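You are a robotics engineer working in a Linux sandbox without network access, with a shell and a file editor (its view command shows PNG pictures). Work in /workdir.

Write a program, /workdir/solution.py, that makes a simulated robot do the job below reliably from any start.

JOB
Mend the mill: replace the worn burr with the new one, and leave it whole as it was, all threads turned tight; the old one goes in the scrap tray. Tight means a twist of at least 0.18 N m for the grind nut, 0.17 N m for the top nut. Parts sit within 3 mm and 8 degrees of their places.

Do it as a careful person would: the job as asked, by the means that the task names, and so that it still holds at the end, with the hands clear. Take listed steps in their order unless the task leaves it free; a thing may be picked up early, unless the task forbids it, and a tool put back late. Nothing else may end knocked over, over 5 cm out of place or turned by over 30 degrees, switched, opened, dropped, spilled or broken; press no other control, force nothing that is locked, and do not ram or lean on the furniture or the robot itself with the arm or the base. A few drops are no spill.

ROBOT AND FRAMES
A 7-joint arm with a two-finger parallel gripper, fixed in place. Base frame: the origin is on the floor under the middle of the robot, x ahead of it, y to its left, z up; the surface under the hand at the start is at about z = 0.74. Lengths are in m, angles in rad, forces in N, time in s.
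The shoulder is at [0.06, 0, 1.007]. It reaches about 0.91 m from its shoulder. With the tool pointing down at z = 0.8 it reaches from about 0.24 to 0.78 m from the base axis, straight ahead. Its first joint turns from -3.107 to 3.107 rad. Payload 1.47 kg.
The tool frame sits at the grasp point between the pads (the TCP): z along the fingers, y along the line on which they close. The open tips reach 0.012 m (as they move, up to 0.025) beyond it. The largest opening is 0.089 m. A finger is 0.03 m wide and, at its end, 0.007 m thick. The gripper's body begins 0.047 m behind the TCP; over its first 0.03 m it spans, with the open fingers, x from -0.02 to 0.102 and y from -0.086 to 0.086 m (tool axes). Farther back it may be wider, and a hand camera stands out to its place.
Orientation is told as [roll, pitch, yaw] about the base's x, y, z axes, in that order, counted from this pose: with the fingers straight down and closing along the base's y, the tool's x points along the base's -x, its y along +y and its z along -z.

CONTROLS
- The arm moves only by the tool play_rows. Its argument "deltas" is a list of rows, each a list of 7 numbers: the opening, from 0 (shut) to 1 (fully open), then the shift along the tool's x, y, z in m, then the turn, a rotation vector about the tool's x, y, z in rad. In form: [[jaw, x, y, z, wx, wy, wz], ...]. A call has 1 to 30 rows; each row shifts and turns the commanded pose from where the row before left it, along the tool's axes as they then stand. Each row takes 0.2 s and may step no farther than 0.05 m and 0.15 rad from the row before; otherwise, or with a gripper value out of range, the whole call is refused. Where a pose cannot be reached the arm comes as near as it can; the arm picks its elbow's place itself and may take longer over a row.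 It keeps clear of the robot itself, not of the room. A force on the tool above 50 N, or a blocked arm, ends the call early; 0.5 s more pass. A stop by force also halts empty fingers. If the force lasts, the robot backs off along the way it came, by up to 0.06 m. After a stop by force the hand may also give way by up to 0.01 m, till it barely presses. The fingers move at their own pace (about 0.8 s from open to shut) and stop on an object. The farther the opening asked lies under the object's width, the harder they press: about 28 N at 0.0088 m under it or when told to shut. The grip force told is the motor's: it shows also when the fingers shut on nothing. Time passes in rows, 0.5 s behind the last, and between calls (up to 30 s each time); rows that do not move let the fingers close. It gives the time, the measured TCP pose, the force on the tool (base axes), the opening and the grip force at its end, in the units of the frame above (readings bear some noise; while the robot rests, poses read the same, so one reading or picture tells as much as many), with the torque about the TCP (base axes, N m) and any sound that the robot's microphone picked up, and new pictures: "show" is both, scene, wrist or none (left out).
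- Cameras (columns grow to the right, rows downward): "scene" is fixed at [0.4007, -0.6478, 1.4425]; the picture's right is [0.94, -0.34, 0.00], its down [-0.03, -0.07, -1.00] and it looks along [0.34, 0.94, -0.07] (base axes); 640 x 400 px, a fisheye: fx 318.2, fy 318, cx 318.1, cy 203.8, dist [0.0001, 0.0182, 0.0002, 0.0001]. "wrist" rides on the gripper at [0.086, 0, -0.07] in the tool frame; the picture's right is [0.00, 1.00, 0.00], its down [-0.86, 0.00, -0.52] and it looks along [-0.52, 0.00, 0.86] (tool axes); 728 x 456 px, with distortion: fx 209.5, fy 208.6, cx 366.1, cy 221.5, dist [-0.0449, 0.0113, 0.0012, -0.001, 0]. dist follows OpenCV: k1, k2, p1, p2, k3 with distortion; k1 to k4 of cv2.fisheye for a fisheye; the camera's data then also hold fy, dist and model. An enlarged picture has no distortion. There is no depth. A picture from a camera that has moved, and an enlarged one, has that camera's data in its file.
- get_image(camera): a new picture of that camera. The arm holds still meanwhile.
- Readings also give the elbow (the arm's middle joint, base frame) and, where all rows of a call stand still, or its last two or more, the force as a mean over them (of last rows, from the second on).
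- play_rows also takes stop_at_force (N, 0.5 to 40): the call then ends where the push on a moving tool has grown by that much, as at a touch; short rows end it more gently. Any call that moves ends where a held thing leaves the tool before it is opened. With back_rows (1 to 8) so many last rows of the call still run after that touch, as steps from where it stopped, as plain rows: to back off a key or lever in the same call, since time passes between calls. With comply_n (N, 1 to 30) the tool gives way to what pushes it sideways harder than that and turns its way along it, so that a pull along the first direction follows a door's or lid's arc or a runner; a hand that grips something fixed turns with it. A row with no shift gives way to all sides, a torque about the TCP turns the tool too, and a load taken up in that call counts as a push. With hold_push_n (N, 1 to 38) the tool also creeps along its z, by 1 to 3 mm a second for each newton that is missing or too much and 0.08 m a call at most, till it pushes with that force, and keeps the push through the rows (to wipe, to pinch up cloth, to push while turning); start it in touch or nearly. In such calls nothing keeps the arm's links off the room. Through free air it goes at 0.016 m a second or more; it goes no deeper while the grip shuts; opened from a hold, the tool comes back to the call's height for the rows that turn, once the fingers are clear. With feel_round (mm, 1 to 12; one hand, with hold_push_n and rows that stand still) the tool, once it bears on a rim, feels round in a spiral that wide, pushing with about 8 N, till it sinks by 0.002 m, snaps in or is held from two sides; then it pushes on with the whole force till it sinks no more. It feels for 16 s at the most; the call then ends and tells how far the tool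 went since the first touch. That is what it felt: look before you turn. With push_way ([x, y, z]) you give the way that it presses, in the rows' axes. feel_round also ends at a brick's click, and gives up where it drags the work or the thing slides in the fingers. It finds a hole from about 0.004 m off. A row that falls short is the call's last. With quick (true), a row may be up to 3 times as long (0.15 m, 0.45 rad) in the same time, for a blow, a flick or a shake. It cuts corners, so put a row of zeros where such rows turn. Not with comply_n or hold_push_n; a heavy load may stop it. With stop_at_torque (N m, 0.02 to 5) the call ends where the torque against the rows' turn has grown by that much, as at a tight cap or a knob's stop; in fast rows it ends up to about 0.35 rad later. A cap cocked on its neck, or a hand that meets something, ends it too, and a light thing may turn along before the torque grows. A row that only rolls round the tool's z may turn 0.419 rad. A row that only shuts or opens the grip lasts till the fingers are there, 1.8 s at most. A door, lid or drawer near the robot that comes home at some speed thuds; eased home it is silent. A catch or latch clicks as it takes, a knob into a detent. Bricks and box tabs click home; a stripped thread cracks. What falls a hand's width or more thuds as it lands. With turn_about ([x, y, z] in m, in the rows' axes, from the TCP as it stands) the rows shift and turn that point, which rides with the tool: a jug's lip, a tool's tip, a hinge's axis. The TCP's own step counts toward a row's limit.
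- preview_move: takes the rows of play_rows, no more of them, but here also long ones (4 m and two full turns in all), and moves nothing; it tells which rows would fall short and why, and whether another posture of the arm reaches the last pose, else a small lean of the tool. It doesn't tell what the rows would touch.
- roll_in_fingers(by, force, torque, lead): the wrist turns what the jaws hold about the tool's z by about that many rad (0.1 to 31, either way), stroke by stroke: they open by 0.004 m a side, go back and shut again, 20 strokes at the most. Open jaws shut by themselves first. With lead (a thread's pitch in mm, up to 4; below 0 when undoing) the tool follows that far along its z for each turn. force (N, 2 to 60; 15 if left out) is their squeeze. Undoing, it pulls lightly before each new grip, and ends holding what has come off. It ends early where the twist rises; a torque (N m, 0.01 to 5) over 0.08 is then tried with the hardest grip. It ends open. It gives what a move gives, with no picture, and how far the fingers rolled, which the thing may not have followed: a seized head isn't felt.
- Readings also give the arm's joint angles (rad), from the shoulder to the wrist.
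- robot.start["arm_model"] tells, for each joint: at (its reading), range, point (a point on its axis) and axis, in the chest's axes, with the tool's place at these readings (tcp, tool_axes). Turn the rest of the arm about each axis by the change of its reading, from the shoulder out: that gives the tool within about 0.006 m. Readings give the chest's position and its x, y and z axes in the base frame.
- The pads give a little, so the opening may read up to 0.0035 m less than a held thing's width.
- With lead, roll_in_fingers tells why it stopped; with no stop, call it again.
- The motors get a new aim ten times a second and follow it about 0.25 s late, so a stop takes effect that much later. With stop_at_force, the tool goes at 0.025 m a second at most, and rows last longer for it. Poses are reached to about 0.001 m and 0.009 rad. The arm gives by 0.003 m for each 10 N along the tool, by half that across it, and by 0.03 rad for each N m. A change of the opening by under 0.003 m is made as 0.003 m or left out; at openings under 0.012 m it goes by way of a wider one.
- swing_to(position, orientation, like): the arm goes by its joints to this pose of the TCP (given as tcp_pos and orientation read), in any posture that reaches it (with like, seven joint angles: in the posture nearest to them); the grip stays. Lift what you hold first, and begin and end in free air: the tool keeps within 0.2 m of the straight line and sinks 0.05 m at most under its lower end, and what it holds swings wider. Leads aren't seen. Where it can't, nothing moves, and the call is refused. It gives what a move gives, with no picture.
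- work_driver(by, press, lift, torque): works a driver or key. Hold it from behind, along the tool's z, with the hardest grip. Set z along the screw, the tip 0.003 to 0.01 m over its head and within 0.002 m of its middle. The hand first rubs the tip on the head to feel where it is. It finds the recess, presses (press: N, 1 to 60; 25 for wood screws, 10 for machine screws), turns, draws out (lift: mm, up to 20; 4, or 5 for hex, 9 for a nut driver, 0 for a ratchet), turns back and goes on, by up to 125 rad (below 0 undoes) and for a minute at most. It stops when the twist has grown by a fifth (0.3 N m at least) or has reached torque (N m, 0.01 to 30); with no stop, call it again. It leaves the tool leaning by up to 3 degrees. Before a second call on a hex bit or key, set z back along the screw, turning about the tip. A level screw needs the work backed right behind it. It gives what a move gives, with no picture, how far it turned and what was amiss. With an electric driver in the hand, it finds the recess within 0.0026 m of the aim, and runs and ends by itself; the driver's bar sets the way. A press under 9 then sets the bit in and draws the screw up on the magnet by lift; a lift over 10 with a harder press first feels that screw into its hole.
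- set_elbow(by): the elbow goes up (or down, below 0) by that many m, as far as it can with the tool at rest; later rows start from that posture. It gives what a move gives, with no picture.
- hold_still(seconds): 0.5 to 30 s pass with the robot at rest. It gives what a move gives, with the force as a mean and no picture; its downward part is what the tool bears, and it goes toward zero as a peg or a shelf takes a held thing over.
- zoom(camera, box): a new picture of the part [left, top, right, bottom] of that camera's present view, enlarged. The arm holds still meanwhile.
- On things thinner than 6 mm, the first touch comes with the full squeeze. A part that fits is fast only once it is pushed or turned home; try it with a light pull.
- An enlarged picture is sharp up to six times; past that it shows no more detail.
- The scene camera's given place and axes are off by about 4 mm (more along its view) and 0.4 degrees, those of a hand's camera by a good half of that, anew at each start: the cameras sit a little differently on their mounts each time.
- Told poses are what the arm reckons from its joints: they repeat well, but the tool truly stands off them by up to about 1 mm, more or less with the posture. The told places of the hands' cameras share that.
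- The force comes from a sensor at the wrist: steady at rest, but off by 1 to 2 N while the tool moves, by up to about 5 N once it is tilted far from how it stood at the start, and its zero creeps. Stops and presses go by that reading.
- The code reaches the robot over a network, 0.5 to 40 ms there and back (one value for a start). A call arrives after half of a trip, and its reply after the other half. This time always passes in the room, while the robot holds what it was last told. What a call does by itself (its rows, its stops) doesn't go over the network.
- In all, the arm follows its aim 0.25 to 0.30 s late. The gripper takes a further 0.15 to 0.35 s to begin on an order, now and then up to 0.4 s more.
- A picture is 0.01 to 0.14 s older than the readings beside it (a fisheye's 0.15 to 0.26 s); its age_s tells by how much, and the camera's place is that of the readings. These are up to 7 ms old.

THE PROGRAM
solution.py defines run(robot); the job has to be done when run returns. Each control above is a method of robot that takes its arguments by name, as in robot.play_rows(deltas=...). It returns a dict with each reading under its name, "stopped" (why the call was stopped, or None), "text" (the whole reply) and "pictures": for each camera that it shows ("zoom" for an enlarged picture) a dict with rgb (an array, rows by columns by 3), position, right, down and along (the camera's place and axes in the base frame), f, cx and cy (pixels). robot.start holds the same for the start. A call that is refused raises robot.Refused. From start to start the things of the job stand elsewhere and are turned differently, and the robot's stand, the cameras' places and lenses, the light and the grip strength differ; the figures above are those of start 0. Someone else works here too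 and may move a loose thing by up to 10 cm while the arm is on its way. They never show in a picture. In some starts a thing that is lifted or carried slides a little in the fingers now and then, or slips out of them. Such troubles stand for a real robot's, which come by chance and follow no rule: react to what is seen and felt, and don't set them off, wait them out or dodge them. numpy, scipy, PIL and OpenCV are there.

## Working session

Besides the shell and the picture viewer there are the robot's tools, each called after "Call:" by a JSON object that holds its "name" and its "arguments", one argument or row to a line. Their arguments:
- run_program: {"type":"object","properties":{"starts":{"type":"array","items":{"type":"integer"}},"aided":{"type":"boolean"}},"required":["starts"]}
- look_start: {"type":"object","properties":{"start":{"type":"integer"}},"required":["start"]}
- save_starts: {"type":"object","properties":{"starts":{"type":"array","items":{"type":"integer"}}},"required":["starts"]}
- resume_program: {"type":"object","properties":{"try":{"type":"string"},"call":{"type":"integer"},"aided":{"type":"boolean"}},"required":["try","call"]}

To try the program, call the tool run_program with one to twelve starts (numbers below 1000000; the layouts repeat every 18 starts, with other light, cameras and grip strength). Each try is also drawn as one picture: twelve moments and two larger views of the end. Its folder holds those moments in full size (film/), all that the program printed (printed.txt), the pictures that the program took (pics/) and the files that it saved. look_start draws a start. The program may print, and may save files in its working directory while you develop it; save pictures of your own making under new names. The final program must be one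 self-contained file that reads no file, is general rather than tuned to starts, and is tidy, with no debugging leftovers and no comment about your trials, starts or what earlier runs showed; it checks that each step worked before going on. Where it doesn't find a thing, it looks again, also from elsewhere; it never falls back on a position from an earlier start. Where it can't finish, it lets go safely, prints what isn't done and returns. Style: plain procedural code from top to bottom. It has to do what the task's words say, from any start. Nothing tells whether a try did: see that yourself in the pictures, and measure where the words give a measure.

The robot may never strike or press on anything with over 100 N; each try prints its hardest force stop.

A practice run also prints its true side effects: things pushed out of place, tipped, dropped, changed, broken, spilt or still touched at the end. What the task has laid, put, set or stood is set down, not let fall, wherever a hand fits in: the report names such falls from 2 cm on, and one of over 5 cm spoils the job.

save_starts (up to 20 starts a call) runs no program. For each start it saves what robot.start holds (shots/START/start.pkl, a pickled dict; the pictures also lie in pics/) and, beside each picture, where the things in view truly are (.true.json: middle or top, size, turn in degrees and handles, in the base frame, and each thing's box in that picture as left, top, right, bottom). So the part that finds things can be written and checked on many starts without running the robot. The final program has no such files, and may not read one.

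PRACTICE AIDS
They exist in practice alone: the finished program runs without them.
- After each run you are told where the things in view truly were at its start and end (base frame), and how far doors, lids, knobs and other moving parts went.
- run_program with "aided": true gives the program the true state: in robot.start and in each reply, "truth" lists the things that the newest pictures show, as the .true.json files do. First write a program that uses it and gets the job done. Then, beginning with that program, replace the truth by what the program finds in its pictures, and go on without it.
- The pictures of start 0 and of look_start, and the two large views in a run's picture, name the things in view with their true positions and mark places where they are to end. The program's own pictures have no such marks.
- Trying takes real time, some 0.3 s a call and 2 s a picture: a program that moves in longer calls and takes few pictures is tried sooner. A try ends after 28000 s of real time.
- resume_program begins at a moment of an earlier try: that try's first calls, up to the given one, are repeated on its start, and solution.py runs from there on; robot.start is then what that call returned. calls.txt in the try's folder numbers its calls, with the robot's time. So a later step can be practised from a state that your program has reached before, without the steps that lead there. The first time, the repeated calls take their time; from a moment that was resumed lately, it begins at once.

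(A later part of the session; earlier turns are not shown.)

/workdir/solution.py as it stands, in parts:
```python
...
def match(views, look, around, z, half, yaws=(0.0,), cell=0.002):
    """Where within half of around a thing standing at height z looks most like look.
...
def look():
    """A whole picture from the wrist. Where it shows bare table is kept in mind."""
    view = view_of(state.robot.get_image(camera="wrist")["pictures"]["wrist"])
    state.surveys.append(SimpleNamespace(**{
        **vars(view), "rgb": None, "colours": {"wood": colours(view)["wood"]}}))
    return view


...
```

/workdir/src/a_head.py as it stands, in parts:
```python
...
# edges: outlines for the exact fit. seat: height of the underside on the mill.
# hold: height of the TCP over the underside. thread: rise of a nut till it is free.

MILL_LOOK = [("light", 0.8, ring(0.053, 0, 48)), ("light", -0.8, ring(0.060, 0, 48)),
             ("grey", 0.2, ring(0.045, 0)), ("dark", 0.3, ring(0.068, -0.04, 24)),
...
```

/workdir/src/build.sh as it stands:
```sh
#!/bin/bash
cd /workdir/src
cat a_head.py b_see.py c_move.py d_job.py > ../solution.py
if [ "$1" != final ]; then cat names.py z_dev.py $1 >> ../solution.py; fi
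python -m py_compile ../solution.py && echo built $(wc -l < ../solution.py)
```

```bash
cd /workdir/src; cat d_job.py
```

```text
# ---------------------------------------------------------------- finding the mill

def on_axis(z, yaw):
    return level(xy_of(state.mill), z, yaw)


def off_axis(pose):
    return norm(xy_of(pose) - xy_of(state.mill))


def wrist_yaw(wrist):
    """The hand's yaw over the mill with the wrist joint at this angle."""
    return azimuth(xy_of(state.mill)) - wrist


def fit_rim(view, start, reach=0.004):
    return fit(view, RIM_EDGES, start, [0.005, 0.005, 0.005, 1e-4, 1e-4, 1e-6], reach, True)


def find_mill():
    """Look over the table, further and further to the sides, till the hopper shows."""
    ahead = azimuth(xy_of(state.aim))
    for side in (0, 0.7, -0.7, 1.4, -1.4, 2.1, -2.1):
        way = heading(ahead + side)
        spot = SHOULDER[:2] + 0.45 * way
        lookout = level(spot, TABLE + 0.43, ahead + side) @ DOWN
        if not swing(turned(lookout, outward(spot, 0.35), lookout[:3, 3])):
            continue
        guess, score = match([look()], MILL_LOOK, spot + 0.1 * way, RIM, 0.5, cell=0.003)
        if score > 0.8:
            rim, support = fit_rim(zoom(guess, RIM_EDGES, 0.02), guess, 0.006)
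            if support > 0.45:
                state.mill = level(xy_of(rim), RIM)
                return True
    return False


def calibrate(sightings):
    """Find how the camera sits on its mount: the rim is at one place from every side."""
    def mount(values):
        return motion(values[2:5] * 0.003, values[5:] * 0.004)

    def misfit(values):
        rim = [*(xy_of(state.mill) + values[:2] * 0.001), RIM]
        return np.concatenate([(transform(camera @ mount(values), seen) - rim) / 0.0003
                               for camera, seen in sightings] + [values[2:]])

    solution = least_squares(misfit, np.zeros(8))
    if len(sightings) < 3 or abs(solution.fun[:-6]).max() > 5:
        return False
    state.mount = mount(solution.x)
    state.mill = level(xy_of(state.mill) + solution.x[:2] * 0.001, RIM)
    return True


def study_mill():
    """See the mill and the table round it from four sides. Returns whether all was clear."""
    wide, close, sightings = [], [], []
    for wrist in (-2.3, -0.77, 0.77, 2.3):
        hover(xy_of(state.mill), wrist_yaw(wrist))
        wide.append(look())
        guess, _ = match(wide[-1:], MILL_LOOK, xy_of(state.mill), RIM, 0.13)
        close.append(zoom(guess, RIM_EDGES, 0.04))
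        rim, support = fit_rim(close[-1], guess)
        if support > 0.5:
            sightings.append((close[-1].camera, transform(inv(eye_of(close[-1])), rim[:3, 3])))
            state.mill = level(xy_of(rim), RIM)
    if not calibrate(sightings) or not measure_mill_yaw(close, np.arange(0, np.pi, 0.01)):
        return False
    state.crank_angle = crank_angle(close)
    if state.crank_angle is None:
        return False
    for part in PARTS:
        part.pose = home_of(part)
    for thing in (TRAY, NEW_BURR):
        thing.pose, _ = match(wide, thing.look, xy_of(state.mill), TABLE, 0.45,
                              yaws_of(thing)[::4], 0.003)
    return True


def home_of(part):
    """The pose of a part on the whole mill."""
    return on_axis(part.seat, yaw_of(state.mill) + (state.crank_angle if part is CRANK else 0))


def measure_mill_yaw(views, yaws):
    """Update the mill's yaw from the two pins that carry the bridge, if they show."""
    rough, score = match(views, PINS_LOOK, xy_of(state.mill), RIM, 0, yaws, 0.0007)
    if score > 1.3:
        slack = [0.002, 0.002, 0.002, 1e-4, 1e-4, 0.03]
        fits = [fit(view, np.vstack([RIM_EDGES, PIN_EDGES]), rough, slack, 0.002, True)[0]
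                for view in views]
        state.mill = state.mill @ motion(turn=[0, 0, np.median(
            [yaw_of(inv(state.mill) @ pose) for pose in fits])])
    return score > 1.3


def mill_in_place():
    """Measure the mill from where the hand is. If it has moved, follow it and return False."""
    rim, support = fit_rim(zoom(state.mill, RIM_EDGES, 0.02), state.mill)
    if support > 0.3 and off_axis(rim) < 0.003:
        state.mill = level(xy_of(rim), RIM, yaw_of(state.mill))
        return True
    before = state.mill
    for side in (1.2, -1.2):
        go_over(xy_of(state.mill), wrist_yaw(side / 3))
        guess, _ = match([look()], MILL_LOOK, xy_of(state.mill), RIM, 0.13)
        view = zoom(guess, RIM_EDGES, 0.02)
        rim, support = fit_rim(view, guess)
        if support > 0.3:
            state.mill = level(xy_of(rim), RIM, yaw_of(state.mill))
            measure_mill_yaw([view], yaw_of(state.mill) + np.arange(-0.8, 0.8, 0.01))
    for part in PARTS:
        if norm(xy_of(part.pose) - xy_of(before)) < 0.01:
            part.pose = state.mill @ inv(before) @ part.pose
    return False


def crank_angle(views):
    """The angle from the mill's x axis to the arm of the crank on its shaft, or None."""
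    rough, score = match(views, ARM_LOOK, xy_of(state.mill), CRANK.seat, 0,
                         np.arange(0, 2 * np.pi, 0.02), 0.001)
    slack = [0.0005, 0.0005, 0.001, 1e-4, 0.01, 0.1]
    pose, support = max((fit(view, ARM_EDGES, rough, slack, 0.004) for view in views),
                        key=lambda found: found[1])
    return yaw_of(inv(state.mill) @ pose) if score > 1.0 and support > 0.4 else None


# ---------------------------------------------------------------- finding loose things

def go_over(xy, yaw, height=HOVER):
    """Bring the hand high over a place, whether it holds something or not."""
    if state.held:
        fly(level(xy, height, yaw) @ DOWN)
    else:
        hover(xy, yaw, height=height)


def yaws_of(thing):
    return np.arange(0, 2 * np.pi / thing.symmetry, 0.07) if thing.symmetry else [0.0]


def sight(part, starts, slack):
    """The exact pose of a part that is near one of the starts, or None."""
    pose, support = best_fit(zoom(starts[0], part.edges, 0.014), part.edges, starts,
                             [*slack, 0.1 if part.symmetry else 1e-6])
    return pose if support > 0.45 else None


def sight_lying(part, expected):
    starts = [expected @ motion([x, y, 0]) for x in (0, -0.003, 0.003) for y in (0, -0.003, 0.003)]
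    return sight(part, starts, [0.005, 0.005, 0.001, 0.005, 0.01])


def sight_on_shaft(part):
    """The pose of a part that is threaded on the shaft, at whatever height, or None."""
    turns = (0, -0.07, 0.07, -0.14, 0.14, -0.21, 0.21) if part.symmetry else (0,)
    starts = [on_axis(part.seat + rise, yaw_of(part.pose) + turn)
              for turn in turns for rise in (0, 0.005, 0.01)]
    pose = sight(part, starts, [0.0005, 0.0005, 0.004, 0.01, 0.03])
    return pose if pose is not None and off_axis(pose) < 0.004 else None


def sight_on_table(thing, spot):
    """The pose of a thing that stands upright on the table near spot, or None."""
    pose, score = match([look()], thing.look, spot, TABLE, 0.17, yaws_of(thing))
    if score < 0.6:
        return None
    if thing.symmetry == 2 and abs(yaw_of(inv(thing.pose) @ pose)) > np.pi / 2:
        pose = pose @ motion(turn=[0, 0, np.pi])
    return pose if thing is TRAY else sight_lying(thing, pose)


def search_shaft(part):
    """Look for a part on the shaft, from one side after another. Returns whether it is there."""
    for side in (0, 0.8, -0.8):
        hover(xy_of(state.mill), shaft_yaw(part) + side, part.width + 0.014)
        mill_in_place()
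        pose = sight_on_shaft(part)
        if pose is not None:
            part.pose = pose
            return True
    return False


def search_table(thing):
    """Find a thing on the table: first where it is thought to be, then round about."""
    last = xy_of(thing.pose)
    lookouts = [(last, side, HOVER) for side in (0, 1.6, -1.6)] + [
        (last + distance * heading(angle), 0, HOVER + 0.06)
        for distance in (0.2, 0.4) for angle in np.arange(6) * np.pi / 3]
    for spot, side, height in lookouts:
        distance = norm(spot - SHOULDER[:2])
        if not 0.2 < distance < 0.9:
            continue
        go_over(SHOULDER[:2] + np.clip(distance, 0.3, 0.68) * heading(azimuth(spot)),
                azimuth(spot) + side, height)
        pose = sight_on_table(thing, spot)
        if pose is not None:
            thing.pose = pose
            return
    raise Failed(f"the {thing.name} was not found")


def free_spot(part):
    """A bare place within easy reach, near the mill but well clear of everything."""
    axis = np.arange(-0.6, 0.6, 0.01)
    spots = np.stack(np.meshgrid(axis, axis), axis=-1) + xy_of(state.mill)
    free = bare(np.dstack([spots, np.full(spots.shape[:2], TABLE)]), state.surveys)
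    room = cv2.distanceTransform(free.astype(np.uint8), cv2.DIST_L2, 5) * 0.01
    for other in PARTS + [TRAY]:
        if other is not part:
            for point in transform(other.pose, other.look[0][2][:, :3]):
                room = np.minimum(room, norm(spots - point[:2], axis=-1))
    from_mill = norm(spots - xy_of(state.mill), axis=-1)
    from_robot = norm(spots - SHOULDER[:2], axis=-1)
    merit = np.minimum(room, 0.13) - 0.1 * from_mill
    merit[(from_mill < 0.24) | (from_robot < 0.3) | (from_robot > 0.6)] = -1
    best = np.unravel_index(merit.argmax(), merit.shape)
    if room[best] < 0.06:
        raise Failed(f"there is no room on the table for the {part.name}")
    return spots[best]


# ---------------------------------------------------------------- picking up and setting down

def grip_of(part, turn=0.0, pitch=0.0):
    """The part's pose in the hand for a grip from above, pitched about the closing line."""
    return (motion([0, 0, 0.02], [0, pitch, 0])
            @ motion([0, 0, part.hold - 0.02 + 0.012 * abs(np.sin(pitch))])
            @ DOWN @ motion(turn=[0, 0, turn]))


def measure_grip():
    """Update how the held part sits in the fingers, where it may have slid."""
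    slides = [(0, 0), (0, 0.004), (0, -0.004), (0, 0.008), (0.005, 0), (-0.005, 0)]
    starts = [state.aim @ motion([x, 0, z]) @ state.grip for x, z in slides]
    pose = sight(state.held, starts, [0.004, 0.004, 0.004, 0.02, 0.02])
    if pose is not None:
        state.grip = inv(measured()) @ pose
        state.held.pose = pose
    return pose is not None


def close_on(part, grip):
    """Shut the fingers. Returns whether they hold the part; if not, they draw back."""
    play([state.aim], 0)
    state.held, state.grip = part, grip
    if abs(state.reading["finger_gap"] - part.width) < 0.003 and measure_grip():
        return True
    let_go()
    return False


def hand_points(margin):
    """Points on the hand's body, in the tool frame, moved outward by margin."""
    x0, x1, y = -0.04 - margin, 0.102 + margin, 0.086 + margin
    outline = [[x, side * y] for x in np.linspace(x0 + 0.02, x1, 7) for side in (1, -1)]
    outline += [[x, side] for x in (x0, x1) for side in np.linspace(-0.7 * y, 0.7 * y, 7)]
    return np.array([[*point, z] for point in outline for z in (margin / 2 - 0.047, -0.08)])


def allowed(hand):
    """Whether the arm reaches this pose with the hand's body clear of the table."""
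    return stretch(hand) < REACH and transform(hand, hand_points(0))[:, 2].min() > TABLE + 0.012


def standing(part):
    return level(xy_of(part.pose), TABLE, yaw_of(part.pose))


def choose_grip(part):
    """Of the grips in reach of a part on the table, the one that leaves the hand most room."""
    turns = (0, np.pi) if part.symmetry else np.arange(24) * np.pi / 12
    choices = [(turn, pitch) for turn in turns for pitch in np.arange(-12, 13) * 0.05
               if allowed(standing(part) @ inv(grip_of(part, turn, pitch)))]
    if not choices:
        raise Failed(f"the {part.name} is out of reach")
    least = min(abs(pitch) for _, pitch in choices)
    grips = [grip_of(part, turn, pitch) for turn, pitch in choices if abs(pitch) < 1.5 * least + 0.01]
    hands = [standing(part) @ inv(grip) for grip in grips]
    body = np.vstack([hand_points(margin) for margin in (-0.03, -0.015, 0, 0.015)])
    fingers = np.array([[x, side * (part.width / 2 + y), 0.02]
                        for x in (-0.012, 0, 0.012) for y in (0.012, 0.02) for side in (1, -1)])
    room = (bare(np.array([transform(hand, body) for hand in hands]), state.surveys).mean(axis=1)
            + 0.5 * bare(np.array([transform(hand, fingers) for hand in hands]),
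                         state.surveys[-1:]).mean(axis=1))
    winding = np.array([abs(wrap(azimuth(xy_of(hand)) - yaw_of(hand))) for hand in hands])
    return grips[(room - 0.01 * winding).argmax()]


def pick_up(part):
    """Take a part from the table, watching it till the fingers are round it.

    Returns whether it is held, and upright in the hand.
    """
    grip = choose_grip(part)
    hand = standing(part) @ inv(grip)
    hover(xy_of(hand), lean_and_yaw(hand)[1], part.width + 0.02)
    above = raised(hand, 0.045)
    if move(within_reach(raised(above, 0.08), above[:3, 3])) or move(above):
        return False
    seen = sight_lying(part, part.pose)
    if seen is None:
        return False
    part.pose = seen
    hand = standing(part) @ inv(grip)
    move(raised(hand, 0.04))
    move(hand, step=0.005, stop_at_force=5)
    if state.aim[2, 3] > hand[2, 3] + 0.003 or sight_lying(part, part.pose) is None:
        move(above, step=0.02)
        return False
    if not close_on(part, grip):
        return False
    move(raised(state.aim, 0.04), step=0.012)
    if grip[2, 2] > -0.9999:
        park(part)
    return state.held is part


def set_down(xy, z):
    """Carry the held part to a place, lower it till it touches, and let go."""
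    part = state.held
    yaw = yaw_of(state.aim @ state.grip)
    if not part.symmetry:
        yaw += azimuth(xy) - lean_and_yaw(state.aim)[1]
    carry(xy, yaw)
    measure_grip()
    hand = within_reach(level(xy, z, yaw) @ inv(state.grip), [*xy, z])
    move(within_reach(raised(hand, 0.1), hand[:3, 3] + [0, 0, 0.1]), step=0.02)
    move(raised(hand, 0.03), step=0.02)
    move(raised(hand, -0.015), step=0.004, stop_at_force=3)
    part.pose = measured() @ state.grip
    let_go()


def park(part):
    """Set the held part down on a free spot of the table."""
    set_down(free_spot(part), TABLE)
    return True


def scrap(burr):
    """Stand the held burr in the scrap tray. Returns whether it is seen there afterwards."""
    search_table(TRAY)
    set_down(xy_of(TRAY.pose), TABLE + 0.004)
    search_table(TRAY)
    pose, score = match([look()], burr.look, xy_of(TRAY.pose), TABLE + 0.004, 0.025)
    return score > 0.35


# ---------------------------------------------------------------- taking parts off the shaft

def shaft_yaw(part):
    """The hand's yaw for taking a part off the shaft."""
    if part.thread:
        return wrist_yaw(STROKE / 2)
    if part is CRANK:
        return yaw_of(part.pose)
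    return min((yaw_of(part.pose), yaw_of(part.pose) + np.pi),
               key=lambda yaw: abs(wrap(wrist_yaw(0) - yaw)))


def grip_on_shaft(part):
    """Come down round a part on the shaft and grip it. Returns whether it is held."""
    yaw = shaft_yaw(part)
    z = part.seat if part.pose[2, 3] < part.seat + 0.004 else part.pose[2, 3]
    grip = grip_of(part, yaw_of(part.pose) - yaw if part.symmetry else 0)
    high = max(SHAFT_TOP + 0.04, z + part.hold + 0.03)
    fly(on_axis(high, yaw) @ DOWN, part.width + 0.014)
    if not mill_in_place():
        return False
    state.idle = state.reading
    move(on_axis(high, yaw) @ DOWN)
    move(on_axis(z + part.hold, yaw) @ DOWN, step=0.005, stop_at_force=5)
    return state.aim[2, 3] < z + part.hold + 0.002 and close_on(part, grip)


def regrip(nut, wrist):
    """Open, turn the wrist back to this angle and grip the nut anew."""
    turn = wrist - wrap(wrist_yaw(0) - yaw_of(state.aim))
    height = np.clip(nut.pose[2, 3], nut.seat, nut.seat + nut.thread + 0.002)
    play([state.aim], nut.width + 0.011)
    move(on_axis(height + nut.hold, yaw_of(state.aim)) @ DOWN)
    state.idle = state.reading
    poses = rolls(state.aim, turn)
    play(poses + poses[-1:], [state.opening] * len(poses) + [0])
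    state.grip = grip_of(nut)


def comes_free():
    """Pull lightly, bit by bit; if the held nut resists, go back."""
    start = state.aim
    for rise in (0.002, 0.0035, 0.005):
        play([raised(start, rise)] * 3, 0)
        if state.reading["force"][2] < state.idle["force"][2] - 2.5:
            play([start], 0)
            return False
    return True


def unscrew(nut):
    """Turn the held nut up its thread. Returns whether it has come free."""
    for _ in range(20):
        play(rolls(state.aim, -STROKE, -nut.pitch * STROKE / (2 * np.pi)), 0)
        seen = measure_grip()
        if (not seen or nut.pose[2, 3] > nut.seat + nut.thread - 0.0015) and comes_free():
            return True
        regrip(nut, STROKE / 2)
    return False


def lift_off():
    """Draw the held part up over the shaft's tip. Returns whether it came."""
    for _ in range(3):
        rise = SHAFT_TOP + 0.012 - (state.aim @ state.grip)[2, 3]
        if not move(raised(state.aim, max(rise, 0.002)), step=0.005, stop_at_force=5):
            return True
    return False


def take_off(part):
    """Take the uppermost part off the shaft. Returns whether it is held and clear."""
    if not grip_on_shaft(part):
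        return False
    if (not part.thread or unscrew(part)) and lift_off():
        return True
    let_go()
    return False


def fetch(part):
    """Get a part into the fingers, from the shaft or from the table."""
    for _ in range(6):
        if off_axis(part.pose) < 0.05 and search_shaft(part):
            held = take_off(part)
        else:
            search_table(part)
            held = pick_up(part)
        if held:
            return
    raise Failed(f"the {part.name} could not be taken")


# ---------------------------------------------------------------- putting parts on the shaft

def put_on(part):
    """Lower the held part over the shaft, down to its seat or to the start of its thread.

    Returns whether it got there.
    """
    landing = part.seat + part.thread
    for _ in range(6):
        if part.symmetry:
            yaw = yaw_of(home_of(part)) + (DRAG if part is CRANK else 0)
        else:
            hand_yaw = wrist_yaw(-STROKE / 2 if part.thread else 0)
            yaw = hand_yaw + yaw_of(DOWN @ state.grip)
        carry(xy_of(state.mill), yaw)
        if not mill_in_place() or not measure_grip():
            continue
        move(on_axis(SHAFT_TOP + 0.004, yaw) @ inv(state.grip))
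        for _ in range(4):
            before = state.aim[2, 3]
            move(on_axis(landing - 0.005, yaw) @ inv(state.grip),
                 step=0.003 if part.thread else 0.005, stop_at_force=4)
            arrived = (measured() @ state.grip)[2, 3] < landing + 0.002
            if arrived or before - state.aim[2, 3] < 0.001:
                break
        if arrived and measure_grip() and abs(part.pose[2, 3] - landing) < 0.0025:
            return True
        lift_off()
    return False


def tighten(nut):
    """Turn on in steps till the twist has twice been well over what is asked.

    Returns whether it has.
    """
    regrip(nut, -STROKE / 2)
    firm = 0
    for _ in range(12):
        play(rolls(state.aim, nut.step), 0)
        firm += state.reading["torque"][2] - state.idle["torque"][2] > nut.twist + 0.05
        if firm == 2:
            return True
    return False


def start_thread(nut):
    """Press the held nut lightly and turn it about the shaft, however it sits in the fingers."""
    start, lead = raised(state.aim, -0.0015), nut.pitch * STROKE / (2 * np.pi)
    play([raised(turned(start, [0, 0, -STROKE * share], state.mill[:3, 3]), -lead * share)
          for share in np.linspace(0, 1, 30)], 0, stop_at_torque=0.15)
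    measure_grip()


def run_down(nut):
    """Screw the held nut down to its seat. Returns whether it is tight there."""
    for _ in range(20):
        left = nut.pose[2, 3] - nut.seat
        sink = nut.pitch * STROKE / (2 * np.pi) + (0.001 if left > nut.thread - 0.001 else 0)
        regrip(nut, -STROKE / 2)
        stopped = play(rolls(state.aim, STROKE, sink, 0.41 if left > 0.002 else 0.2), 0,
                       stop_at_torque=0.12)
        measure_grip()
        if stopped and nut.pose[2, 3] < nut.seat + 0.0015 and tighten(nut):
            return True
    return False


def seated(part):
    """Look whether a part sits on the mill where it belongs."""
    if not search_shaft(part):
        return False
    error = inv(home_of(part)) @ part.pose
    return norm(error[:3, 3]) < 0.004 and (part is not BRIDGE or abs(yaw_of(error)) < 0.1)


def refit(part):
    """Fit the held part to the mill. Returns whether it sits as it should."""
    if not put_on(part):
        park(part)
        return False
    tight = True
    if part.thread:
        start_thread(part)
        tight = run_down(part)
    let_go()
    return tight and seated(part)


def crank_error():
    """How far the crank is turned from the way it pointed at first."""
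    for side in (0, 0.5, -0.5, 1.0):
        hover(xy_of(state.mill), yaw_of(home_of(CRANK)) + side)
        if mill_in_place():
            angle = crank_angle([zoom(state.mill, RIM_EDGES, 0.05)])
            if angle is not None:
                return wrap(angle - state.crank_angle)
    raise Failed("the crank is not seen on the mill")


def grip_top_nut():
    if not any(search_shaft(TOP_NUT) and grip_on_shaft(TOP_NUT) for _ in range(4)):
        raise Failed("the top nut could not be gripped")


def nudge_crank(start, end):
    """Take the crank by its arm and turn it from one angle to another, counted from its place."""
    poses = [on_axis(CRANK.seat + 0.022, yaw_of(home_of(CRANK)) + angle)
             @ motion([0.047, 0, 0]) @ DOWN for angle in np.linspace(start, end, 8)]
    move(raised(poses[0], 0.05), 0.035)
    if not move(poses[0], step=0.005, stop_at_force=5):
        play(poses[:1], 0)
        play(poses, 0)
        play(poses[-1:], 0.035)


def point_crank():
    """While the top nut has dragged the crank askew, turn it back and tighten the nut anew."""
    for _ in range(6):
        error = crank_error()
        if abs(error) < 0.055:
            return
        nudge_crank(error, DRAG / 3)
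        grip_top_nut()
        # A nut that has caught on the crank feels tight too early; a short turn back frees it.
        play(rolls(state.aim, -0.5), 0)
        tight = tighten(TOP_NUT) or run_down(TOP_NUT)
        let_go()
        if not tight:
            raise Failed("the top nut does not get tight")
    if abs(crank_error()) > 0.13:
        raise Failed("the crank does not stay the way it pointed")


# ---------------------------------------------------------------- the job

def handle(part, step):
    """Fetch a part and do a step with it, over again if it slips or the step goes wrong."""
    for _ in range(5):
        try:
            fetch(part)
            if step(part):
                return
        except Slipped as slip:
            print(f"{slip}; looking for it")
    raise Failed(f"the {part.name} does not stay where it is put")


def withdraw():
    """Leave nothing in the fingers and take the hand up, clear of everything."""
    try:
        if state.held and off_axis(state.aim) < 0.01 and state.aim[2, 3] < CARRY:
            let_go()
        elif state.held:
            park(state.held)
        fly(raised(state.aim, max(HOVER - state.aim[2, 3], 0)), FULL_OPENING)
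    except (Failed, Slipped, state.robot.Refused) as trouble:
        print(f"the hand could not withdraw: {trouble}")


def run(robot):
    state.robot, state.reading = robot, robot.start
    state.aim, state.opening, state.held = measured(), FULL_OPENING, None
    state.mount, state.surveys = np.eye(4), []
    state.lens = view_of(robot.start["pictures"]["wrist"])
    state.lens.camera = inv(measured()) @ state.lens.camera
    steps = [(TOP_NUT, park), (CRANK, park), (GRIND_NUT, park), (BRIDGE, park), (WORN_BURR, scrap),
             (NEW_BURR, refit), (BRIDGE, refit), (GRIND_NUT, refit), (CRANK, refit), (TOP_NUT, refit)]
    try:
        if not any(find_mill() and study_mill() for _ in range(3)):
            raise Failed("the mill was not found")
        search_table(NEW_BURR)
        while steps:
            handle(*steps[0])
            steps.pop(0)
        point_crank()
        print("The mill is mended.")
    except (Failed, Slipped, robot.Refused) as trouble:
        print(f"Stopped: {trouble}.")
        for part, step in steps:
            print(f"Not done: {step.__name__} the {part.name}")
    withdraw()
```

```bash
cd /workdir/src; cat b_see.py
```

```text
# ---------------------------------------------------------------- seeing

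def view_of(picture):
    """A picture with its lens and the pose that is told for its camera."""
    camera = np.eye(4)
    camera[:3, :3] = Rotation.from_matrix(
        np.transpose([picture["right"], picture["down"], picture["along"]])).as_matrix()
    camera[:3, 3] = picture["position"]
    return SimpleNamespace(
        camera=camera, dist=picture.get("dist"), colours=None,
        focal=np.array([picture["f"], picture.get("fy", picture["f"])]),
        centre=np.array([picture["cx"], picture["cy"]]),
        rgb=cv2.GaussianBlur(np.asarray(picture["rgb"], np.float32), (0, 0), 0.7))


def eye_of(view):
    """The camera's pose, corrected for the way it sits on its mount."""
    return view.camera @ state.mount


def project(view, points):
    """Pixels of points; those outside the lens's field land far off the picture."""
    local = transform(inv(eye_of(view)), points)
    x, y = (np.clip(local[..., k] / np.maximum(local[..., 2], 1e-4), -4, 4) for k in (0, 1))
    if view.dist is not None:
        k1, k2, p1, p2 = view.dist[:4]
        r2 = np.minimum(x * x + y * y, 6)
        gain = 1 + k1 * r2 + k2 * r2 * r2
        x, y = (x * gain + 2 * p1 * x * y + p2 * (r2 + 2 * x * x),
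                y * gain + 2 * p2 * x * y + p1 * (r2 + 2 * y * y))
    return np.stack([x, y], axis=-1) * view.focal + view.centre


def sample(image, pixels, mode="constant"):
    return map_coordinates(image, [pixels[..., 1], pixels[..., 0]], order=1, mode=mode)


def ramp(values, low, high):
    return np.clip((values - low) / (high - low), 0, 1)


def colours(view):
    """Maps from 0 to 1 of the colours that matter, judged against the table's wood."""
    if view.colours is None:
        red, green, blue = np.log(view.rgb + 12).transpose(2, 0, 1)
        tones = np.stack([green - red, blue - red, (red + green + blue) / 3])
        warm = (abs(tones[0] + 0.25) < 0.2) & (abs(tones[1] + 0.7) < 0.35) & (tones[2] > 3.8)
        wood = np.median(tones[:, warm] if warm.any() else tones.reshape(3, -1), axis=1)
        green, blue, light = tones - wood[:, None, None]
        grey = ramp(blue, 0.24, 0.36) * ramp(green, -0.05, 0.05)
        dark = grey * ramp(light, -0.35, -0.65)
        red = ramp(green, -0.32, -0.45)
        brown = ramp(green, -0.06, -0.14)
        brass = ramp(blue, -0.10, -0.28) * ramp(green, -0.3, -0.18)
        view.colours = dict(grey=grey, dark=dark, pale=grey - dark, red=red, brown=brown,
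                            rust=brown - red, brass=brass, light=np.clip(light, -1.2, 0),
                            wood=1 - np.max([grey, brown, brass], axis=0))
    return view.colours


def match(views, look, around, z, half, yaws=(0.0,), cell=0.002):
    """Where within half of around a thing standing at height z looks most like look.

    Returns the pose and its score (about 1 for a full match), a mean over the views.
    """
    margin = int(max(norm(points[:, :2], axis=1).max() for _, _, points in look) / cell) + 2
    size = 2 * int(half / cell) + 1
    axis = (np.arange(size + 2 * margin) - margin - size // 2) * cell
    x, y = np.meshgrid(around[0] + axis, around[1] + axis, indexing="ij")
    scores = np.zeros((len(yaws), size, size), np.float32)
    for colour, weight, points in look:
        for height in np.unique(points[:, 2]):
            plane = np.stack([x, y, np.full_like(x, z + height)], axis=-1)
            layer = np.mean([sample(colours(view)[colour], project(view, plane))
                             for view in views], axis=0) * weight / len(points)
            for score, yaw in zip(scores, yaws):
                shifts = transform(level((0, 0), 0, yaw), points[points[:, 2] == height, :3])
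                for i, j in np.round(shifts[:, :2] / cell).astype(int) + margin:
                    score += layer[i:i + size, j:j + size]
    smooth = scores + gaussian_filter(scores, 2, mode=("wrap", "nearest", "nearest"))
    k, i, j = np.unravel_index(smooth.argmax(), scores.shape)
    return level(around + axis[[i + margin, j + margin]], z, yaws[k]), float(scores[k, i, j])


def find_edges(view, points, normals, reach, darkening):
    """The strongest edge within reach of each point along its normal, and its contrast.

    With darkening, only edges count that get darker along the normal.
    """
    offsets = np.linspace(-reach, reach, 33)
    pixels = project(view, points[:, None] + normals[:, None] * offsets[:, None])
    profile = np.stack([sample(view.rgb[..., k], pixels, "nearest") for k in range(3)], axis=-1)
    slope = gaussian_filter1d(profile, 1.5, axis=1, order=1, mode="nearest")
    slope = -slope.sum(axis=-1) if darkening else norm(slope, axis=-1)
    peak = np.clip(slope.argmax(axis=1), 1, 31)
    rows = np.arange(len(points))
    before, top, after = (slope[rows, peak + k] for k in (-1, 0, 1))
    fraction = np.clip(0.5 * (before - after) / np.minimum(before - 2 * top + after, -1e-6), -1, 1)
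    step = profile[rows, np.minimum(peak + 6, 32)] - profile[rows, np.maximum(peak - 6, 0)]
    contrast = norm(step, axis=1) / (norm(profile[rows, peak], axis=1) + 30)
    seen = ((pixels > 1) & (pixels < np.array(view.rgb.shape[1::-1]) - 2)).all(axis=(1, 2))
    found = points + normals * (offsets[peak] + fraction * reach / 16)[:, None]
    return found, contrast * seen * (abs(peak - 16) < 15)


def fit(view, edges, start, slack, reach=0.003, darkening=False):
    """Move a pose from start till its edges lie on those of the picture.

    slack is how far it may well be off: three shifts and three turns in its own axes.
    Returns the pose and the share of the edges that the picture bears out.
    """
    eye = eye_of(view)[:3, 3]
    pixel = norm(start[:3, 3] - eye) / view.focal[0]
    change = np.zeros(6)

    def moved(change):
        return start @ motion(*np.split(change * slack, 2))

    def misfit(change):
        return (planes * (transform(moved(change), edges[:, :3]) - eye)).sum(axis=1)

    def residuals(change):
        return np.concatenate([weights * np.arcsinh(misfit(change) / scale), change])

    for width in (reach, reach / 2, reach / 4, reach / 4):
        width = max(width, 4 * pixel)
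        pose = moved(change)
        normals = edges[:, 3:] @ pose[:3, :3].T
        found, contrast = find_edges(view, transform(pose, edges[:, :3]), normals, width, darkening)
        planes = np.cross(found - eye, np.cross(pose[:3, 2], normals))
        planes /= norm(planes, axis=1, keepdims=True)
        scale = width / 10
        weights = ramp(contrast, 0.02, 0.1)
        for _ in range(4):
            change = least_squares(residuals, change, method="lm", max_nfev=20).x
            weights = ramp(contrast, 0.02, 0.1) / np.hypot(1, (misfit(change) / scale / 2) ** 2)
    close = abs(misfit(change)) < max(0.00015, 0.7 * pixel)
    return moved(change), float(np.mean(close & (contrast > 0.04)))


def best_fit(view, edges, starts, slack):
    return max((fit(view, edges, start, slack) for start in starts), key=lambda found: found[1])


def look():
    """A whole picture from the wrist. Where it shows bare table is kept in mind."""
    view = view_of(state.robot.get_image(camera="wrist")["pictures"]["wrist"])
    state.surveys.append(SimpleNamespace(**{
        **vars(view), "rgb": None, "colours": {"wood": colours(view)["wood"]}}))
    return view


def zoom(pose, edges, margin):
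    """An enlarged picture, with the arm at rest, of edges that are expected at pose."""
    note(state.robot.hold_still(seconds=0.5))
    lens = SimpleNamespace(**{**vars(state.lens), "camera": measured() @ state.lens.camera})
    points = transform(pose, edges[:, :3])
    pixels = project(lens, points[:, None] + ring(margin, 0, 8)[:, :3]).reshape(-1, 2)
    size = np.array(lens.rgb.shape[1::-1])
    low, high = np.clip(pixels.min(axis=0), 0, size), np.clip(pixels.max(axis=0), 0, size)
    half = np.maximum((high - low) / 2, 38)
    middle = np.clip((low + high) / 2, half, size - half)
    box = [int(value) for value in (*(middle - half), *(middle + half))]
    return view_of(state.robot.zoom(camera="wrist", box=box)["pictures"]["zoom"])


def bare(points, views):
    """For each point, whether some view sees the bare table through it."""
    return np.any([sample(colours(view)["wood"], project(view, points)) > 0.5
                   for view in views], axis=0)
```

```bash
cd /workdir/src; python - <<'E'
s=open('d_job.py').read()
s=s.replace("    pose, score = match([look()], burr.look","    _, score = match([look()], burr.look")
open('d_job.py','w').write(s)
s=open('a_head.py').read()
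s=s.replace("""# hold: height of the TCP over the underside. thread: rise of a nut till it is free.
""","""# hold: height of the TCP over the underside. thread: rise of a nut till it is free.
# twist: the torque that a nut must have. step: one small turn while it is tightened.
""")
open('a_head.py','w').write(s)
E
./build.sh final; cp ../solution.py ../dev/final_v1.py; cat z_dev.py names.py
```

```text
built 1098


# ======== development harness (not part of the final program)
import pickle, time, functools
_D=SimpleNamespace(n=0,depth=0,T={},calls=0,tag='')
def _f(x):
    if isinstance(x,SimpleNamespace): return getattr(x,'name','view')
    if isinstance(x,np.ndarray) and x.shape==(4,4):
        up=x if x[2,2]>0 else x@DOWN
        return f'<{x[0,3]:.4f},{x[1,3]:.4f},{x[2,3]:.4f} y{np.degrees(yaw_of(up)):.1f} t{np.degrees(np.arccos(min(1,up[2,2]))):.1f}>'
    if isinstance(x,np.ndarray): return str(np.round(x,4).tolist()) if x.size<5 else '..'
    if isinstance(x,tuple): return '('+','.join(_f(y) for y in x)+')'
    if isinstance(x,list): return '..'
    if isinstance(x,(float,np.floating)): return f'{x:.4g}'
    return getattr(x,'__name__',str(x))
def _log(*a):
    with open('log.txt','a') as f: print(f"{state.reading['time']:6.1f} c{_D.calls:<4d}"+' '*_D.depth,*a,file=f)
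def _truth(name):
    t=_D.T.get({'crank':'mill crank','bridge':'bearing bridge','scrap tray':'mill scrap','mill':'hand coffee mill'}.get(name,name))
    if not t: return ''
    c=np.array(t.get('centre',t.get('top')))
    if name=='crank': c[:2]-=0.044*heading(np.radians(t['yaw']))
    return f" truth {np.round(c[:2],4).tolist()} z{t.get('foot_top_z',[0])[0]} y{t['yaw']} t{t.get('tilt')} (v{t['n']})"
def _wrap(name,quiet):
    fn=globals()[name]
    @functools.wraps(fn)
    def g(*a,**k):
        args=','.join(_f(x) for x in a)
        if not quiet: _log('>',name,args); _D.tag=name+'_'+(getattr(a[0],'name','').replace(' ','') if a else '')
        _D.depth+=1; _D.sup=[]
        try: r=fn(*a,**k)
        except Exception as e:
            _D.depth-=1; _log('!',name,repr(e)); raise
        _D.depth-=1
        if quiet:
            extra=''
            if name=='sight': extra=f' sup {max(_D.sup):.2f} v{_D.n}'+_truth(a[0].name); args=a[0].name
            if name=='mill_in_place': extra=f' {_f(state.mill)} sup {np.round(_D.sup,2)} v{_D.n}'+_truth('mill')
            if name=='measure_mill_yaw': extra=' '+_f(state.mill)
            if name=='measure_grip': extra=' grip '+_f(inv(grip_of(a[0]))@state.grip if False else state.grip)
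            if name=='match': args=a[1][0][0]+f' v{_D.n}'
            if name=='crank_angle': extra=f' deg {np.degrees((r or 0)+yaw_of(state.mill)):.1f} sup {np.round(_D.sup,2)} v{_D.n}'+_truth('crank')
            if name=='calibrate': extra=f' {state.mount[:3,3].round(4)} {Rotation.from_matrix(state.mount[:3,:3]).as_rotvec().round(4)}'
            if name=='comes_free': extra=f" F {state.reading['force']}"
            _log('=',name,args,'->',_f(r)+extra)
        elif r is False: _log('<',name,'FALSE')
        return r
    globals()[name]=g
_fit=fit
def fit(*a,**k):
    r=_fit(*a,**k); _D.sup.append(r[1]); return r
class _Robot:
    def __init__(s,r): s.r=r; s.start=r.start; s.Refused=r.Refused
    def __getattr__(s,name):
        def call(**k):
            try: r=getattr(s.r,name)(**k)
            except s.r.Refused as e: _log('REFUSED',name,str(e)[:200]); raise
            _D.calls+=1
            for key,c in (r.get('pictures') or {}).items():
                _D.n+=1; c=dict(c); c['png']=cv2.imencode('.png',c.pop('rgb')[...,::-1])[1].tobytes()
                for t in r.get('truth') or []: _D.T[t['name']]={**t,'n':_D.n}
                pickle.dump(dict(tag=_D.tag,cam=c,truth=r.get('truth'),p=state.reading['tcp_pos'],o=state.reading['orientation'],gap=state.reading['finger_gap'],mount=state.mount,mill=getattr(state,'mill',None)),open(f'v{_D.n:03d}_{_D.tag}.pkl','wb'))
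            if 'tcp_pos' in r and name!='hold_still':
                heard=[l for l in r['text'].split('\n') if 'heard' in l or 'reach' in l]
                opts={a:b for a,b in k.items() if a.startswith('stop')}
                with open('moves.txt','a') as f: print(f"{r['time']:6.1f} c{_D.calls} {_D.tag} {name} n{len(k.get('deltas',[]))} {opts} p{r['tcp_pos']} o{r['orientation']} F{r['force']} T{r['torque']} gap{r['finger_gap']} q{r['joint angles']} {(r['stopped'] or '')[:60]} {heard}",file=f)
                if heard or (r['stopped'] and not opts): _log('NOTE',r['stopped'],heard,r['tcp_pos'])
            return r
        return call
for _n in _LOUD.split(): _wrap(_n,False)
for _n in _QUIET.split(): _wrap(_n,True)
_run=run
def run(robot):
    state.reading=robot.start
    try: (globals().get('_experiment') or _run)(_Robot(robot)); _D.tag='end'; look()
    except Exception as e:
        import traceback; _log(traceback.format_exc()); print('EXC',repr(e))
        try:
            state.robot.hold_still(seconds=2); state.held=None
            move(raised(state.aim,max(0,HOVER-state.aim[2,3])),FULL_OPENING); _D.tag='end'; look()
        except Exception as e: pass
    _log('END',*[n+_truth(n) for n in ('mill','crank','top nut','grind nut','bridge','new burr','worn burr','scrap tray')])
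_LOUD='find_mill study_mill search_table search_shaft pick_up park take_off grip_on_shaft unscrew put_on run_down start_thread tighten refit scrap point_crank handle withdraw'
_QUIET='match sight mill_in_place calibrate crank_angle crank_error free_spot choose_grip comes_free lift_off close_on seated'
```

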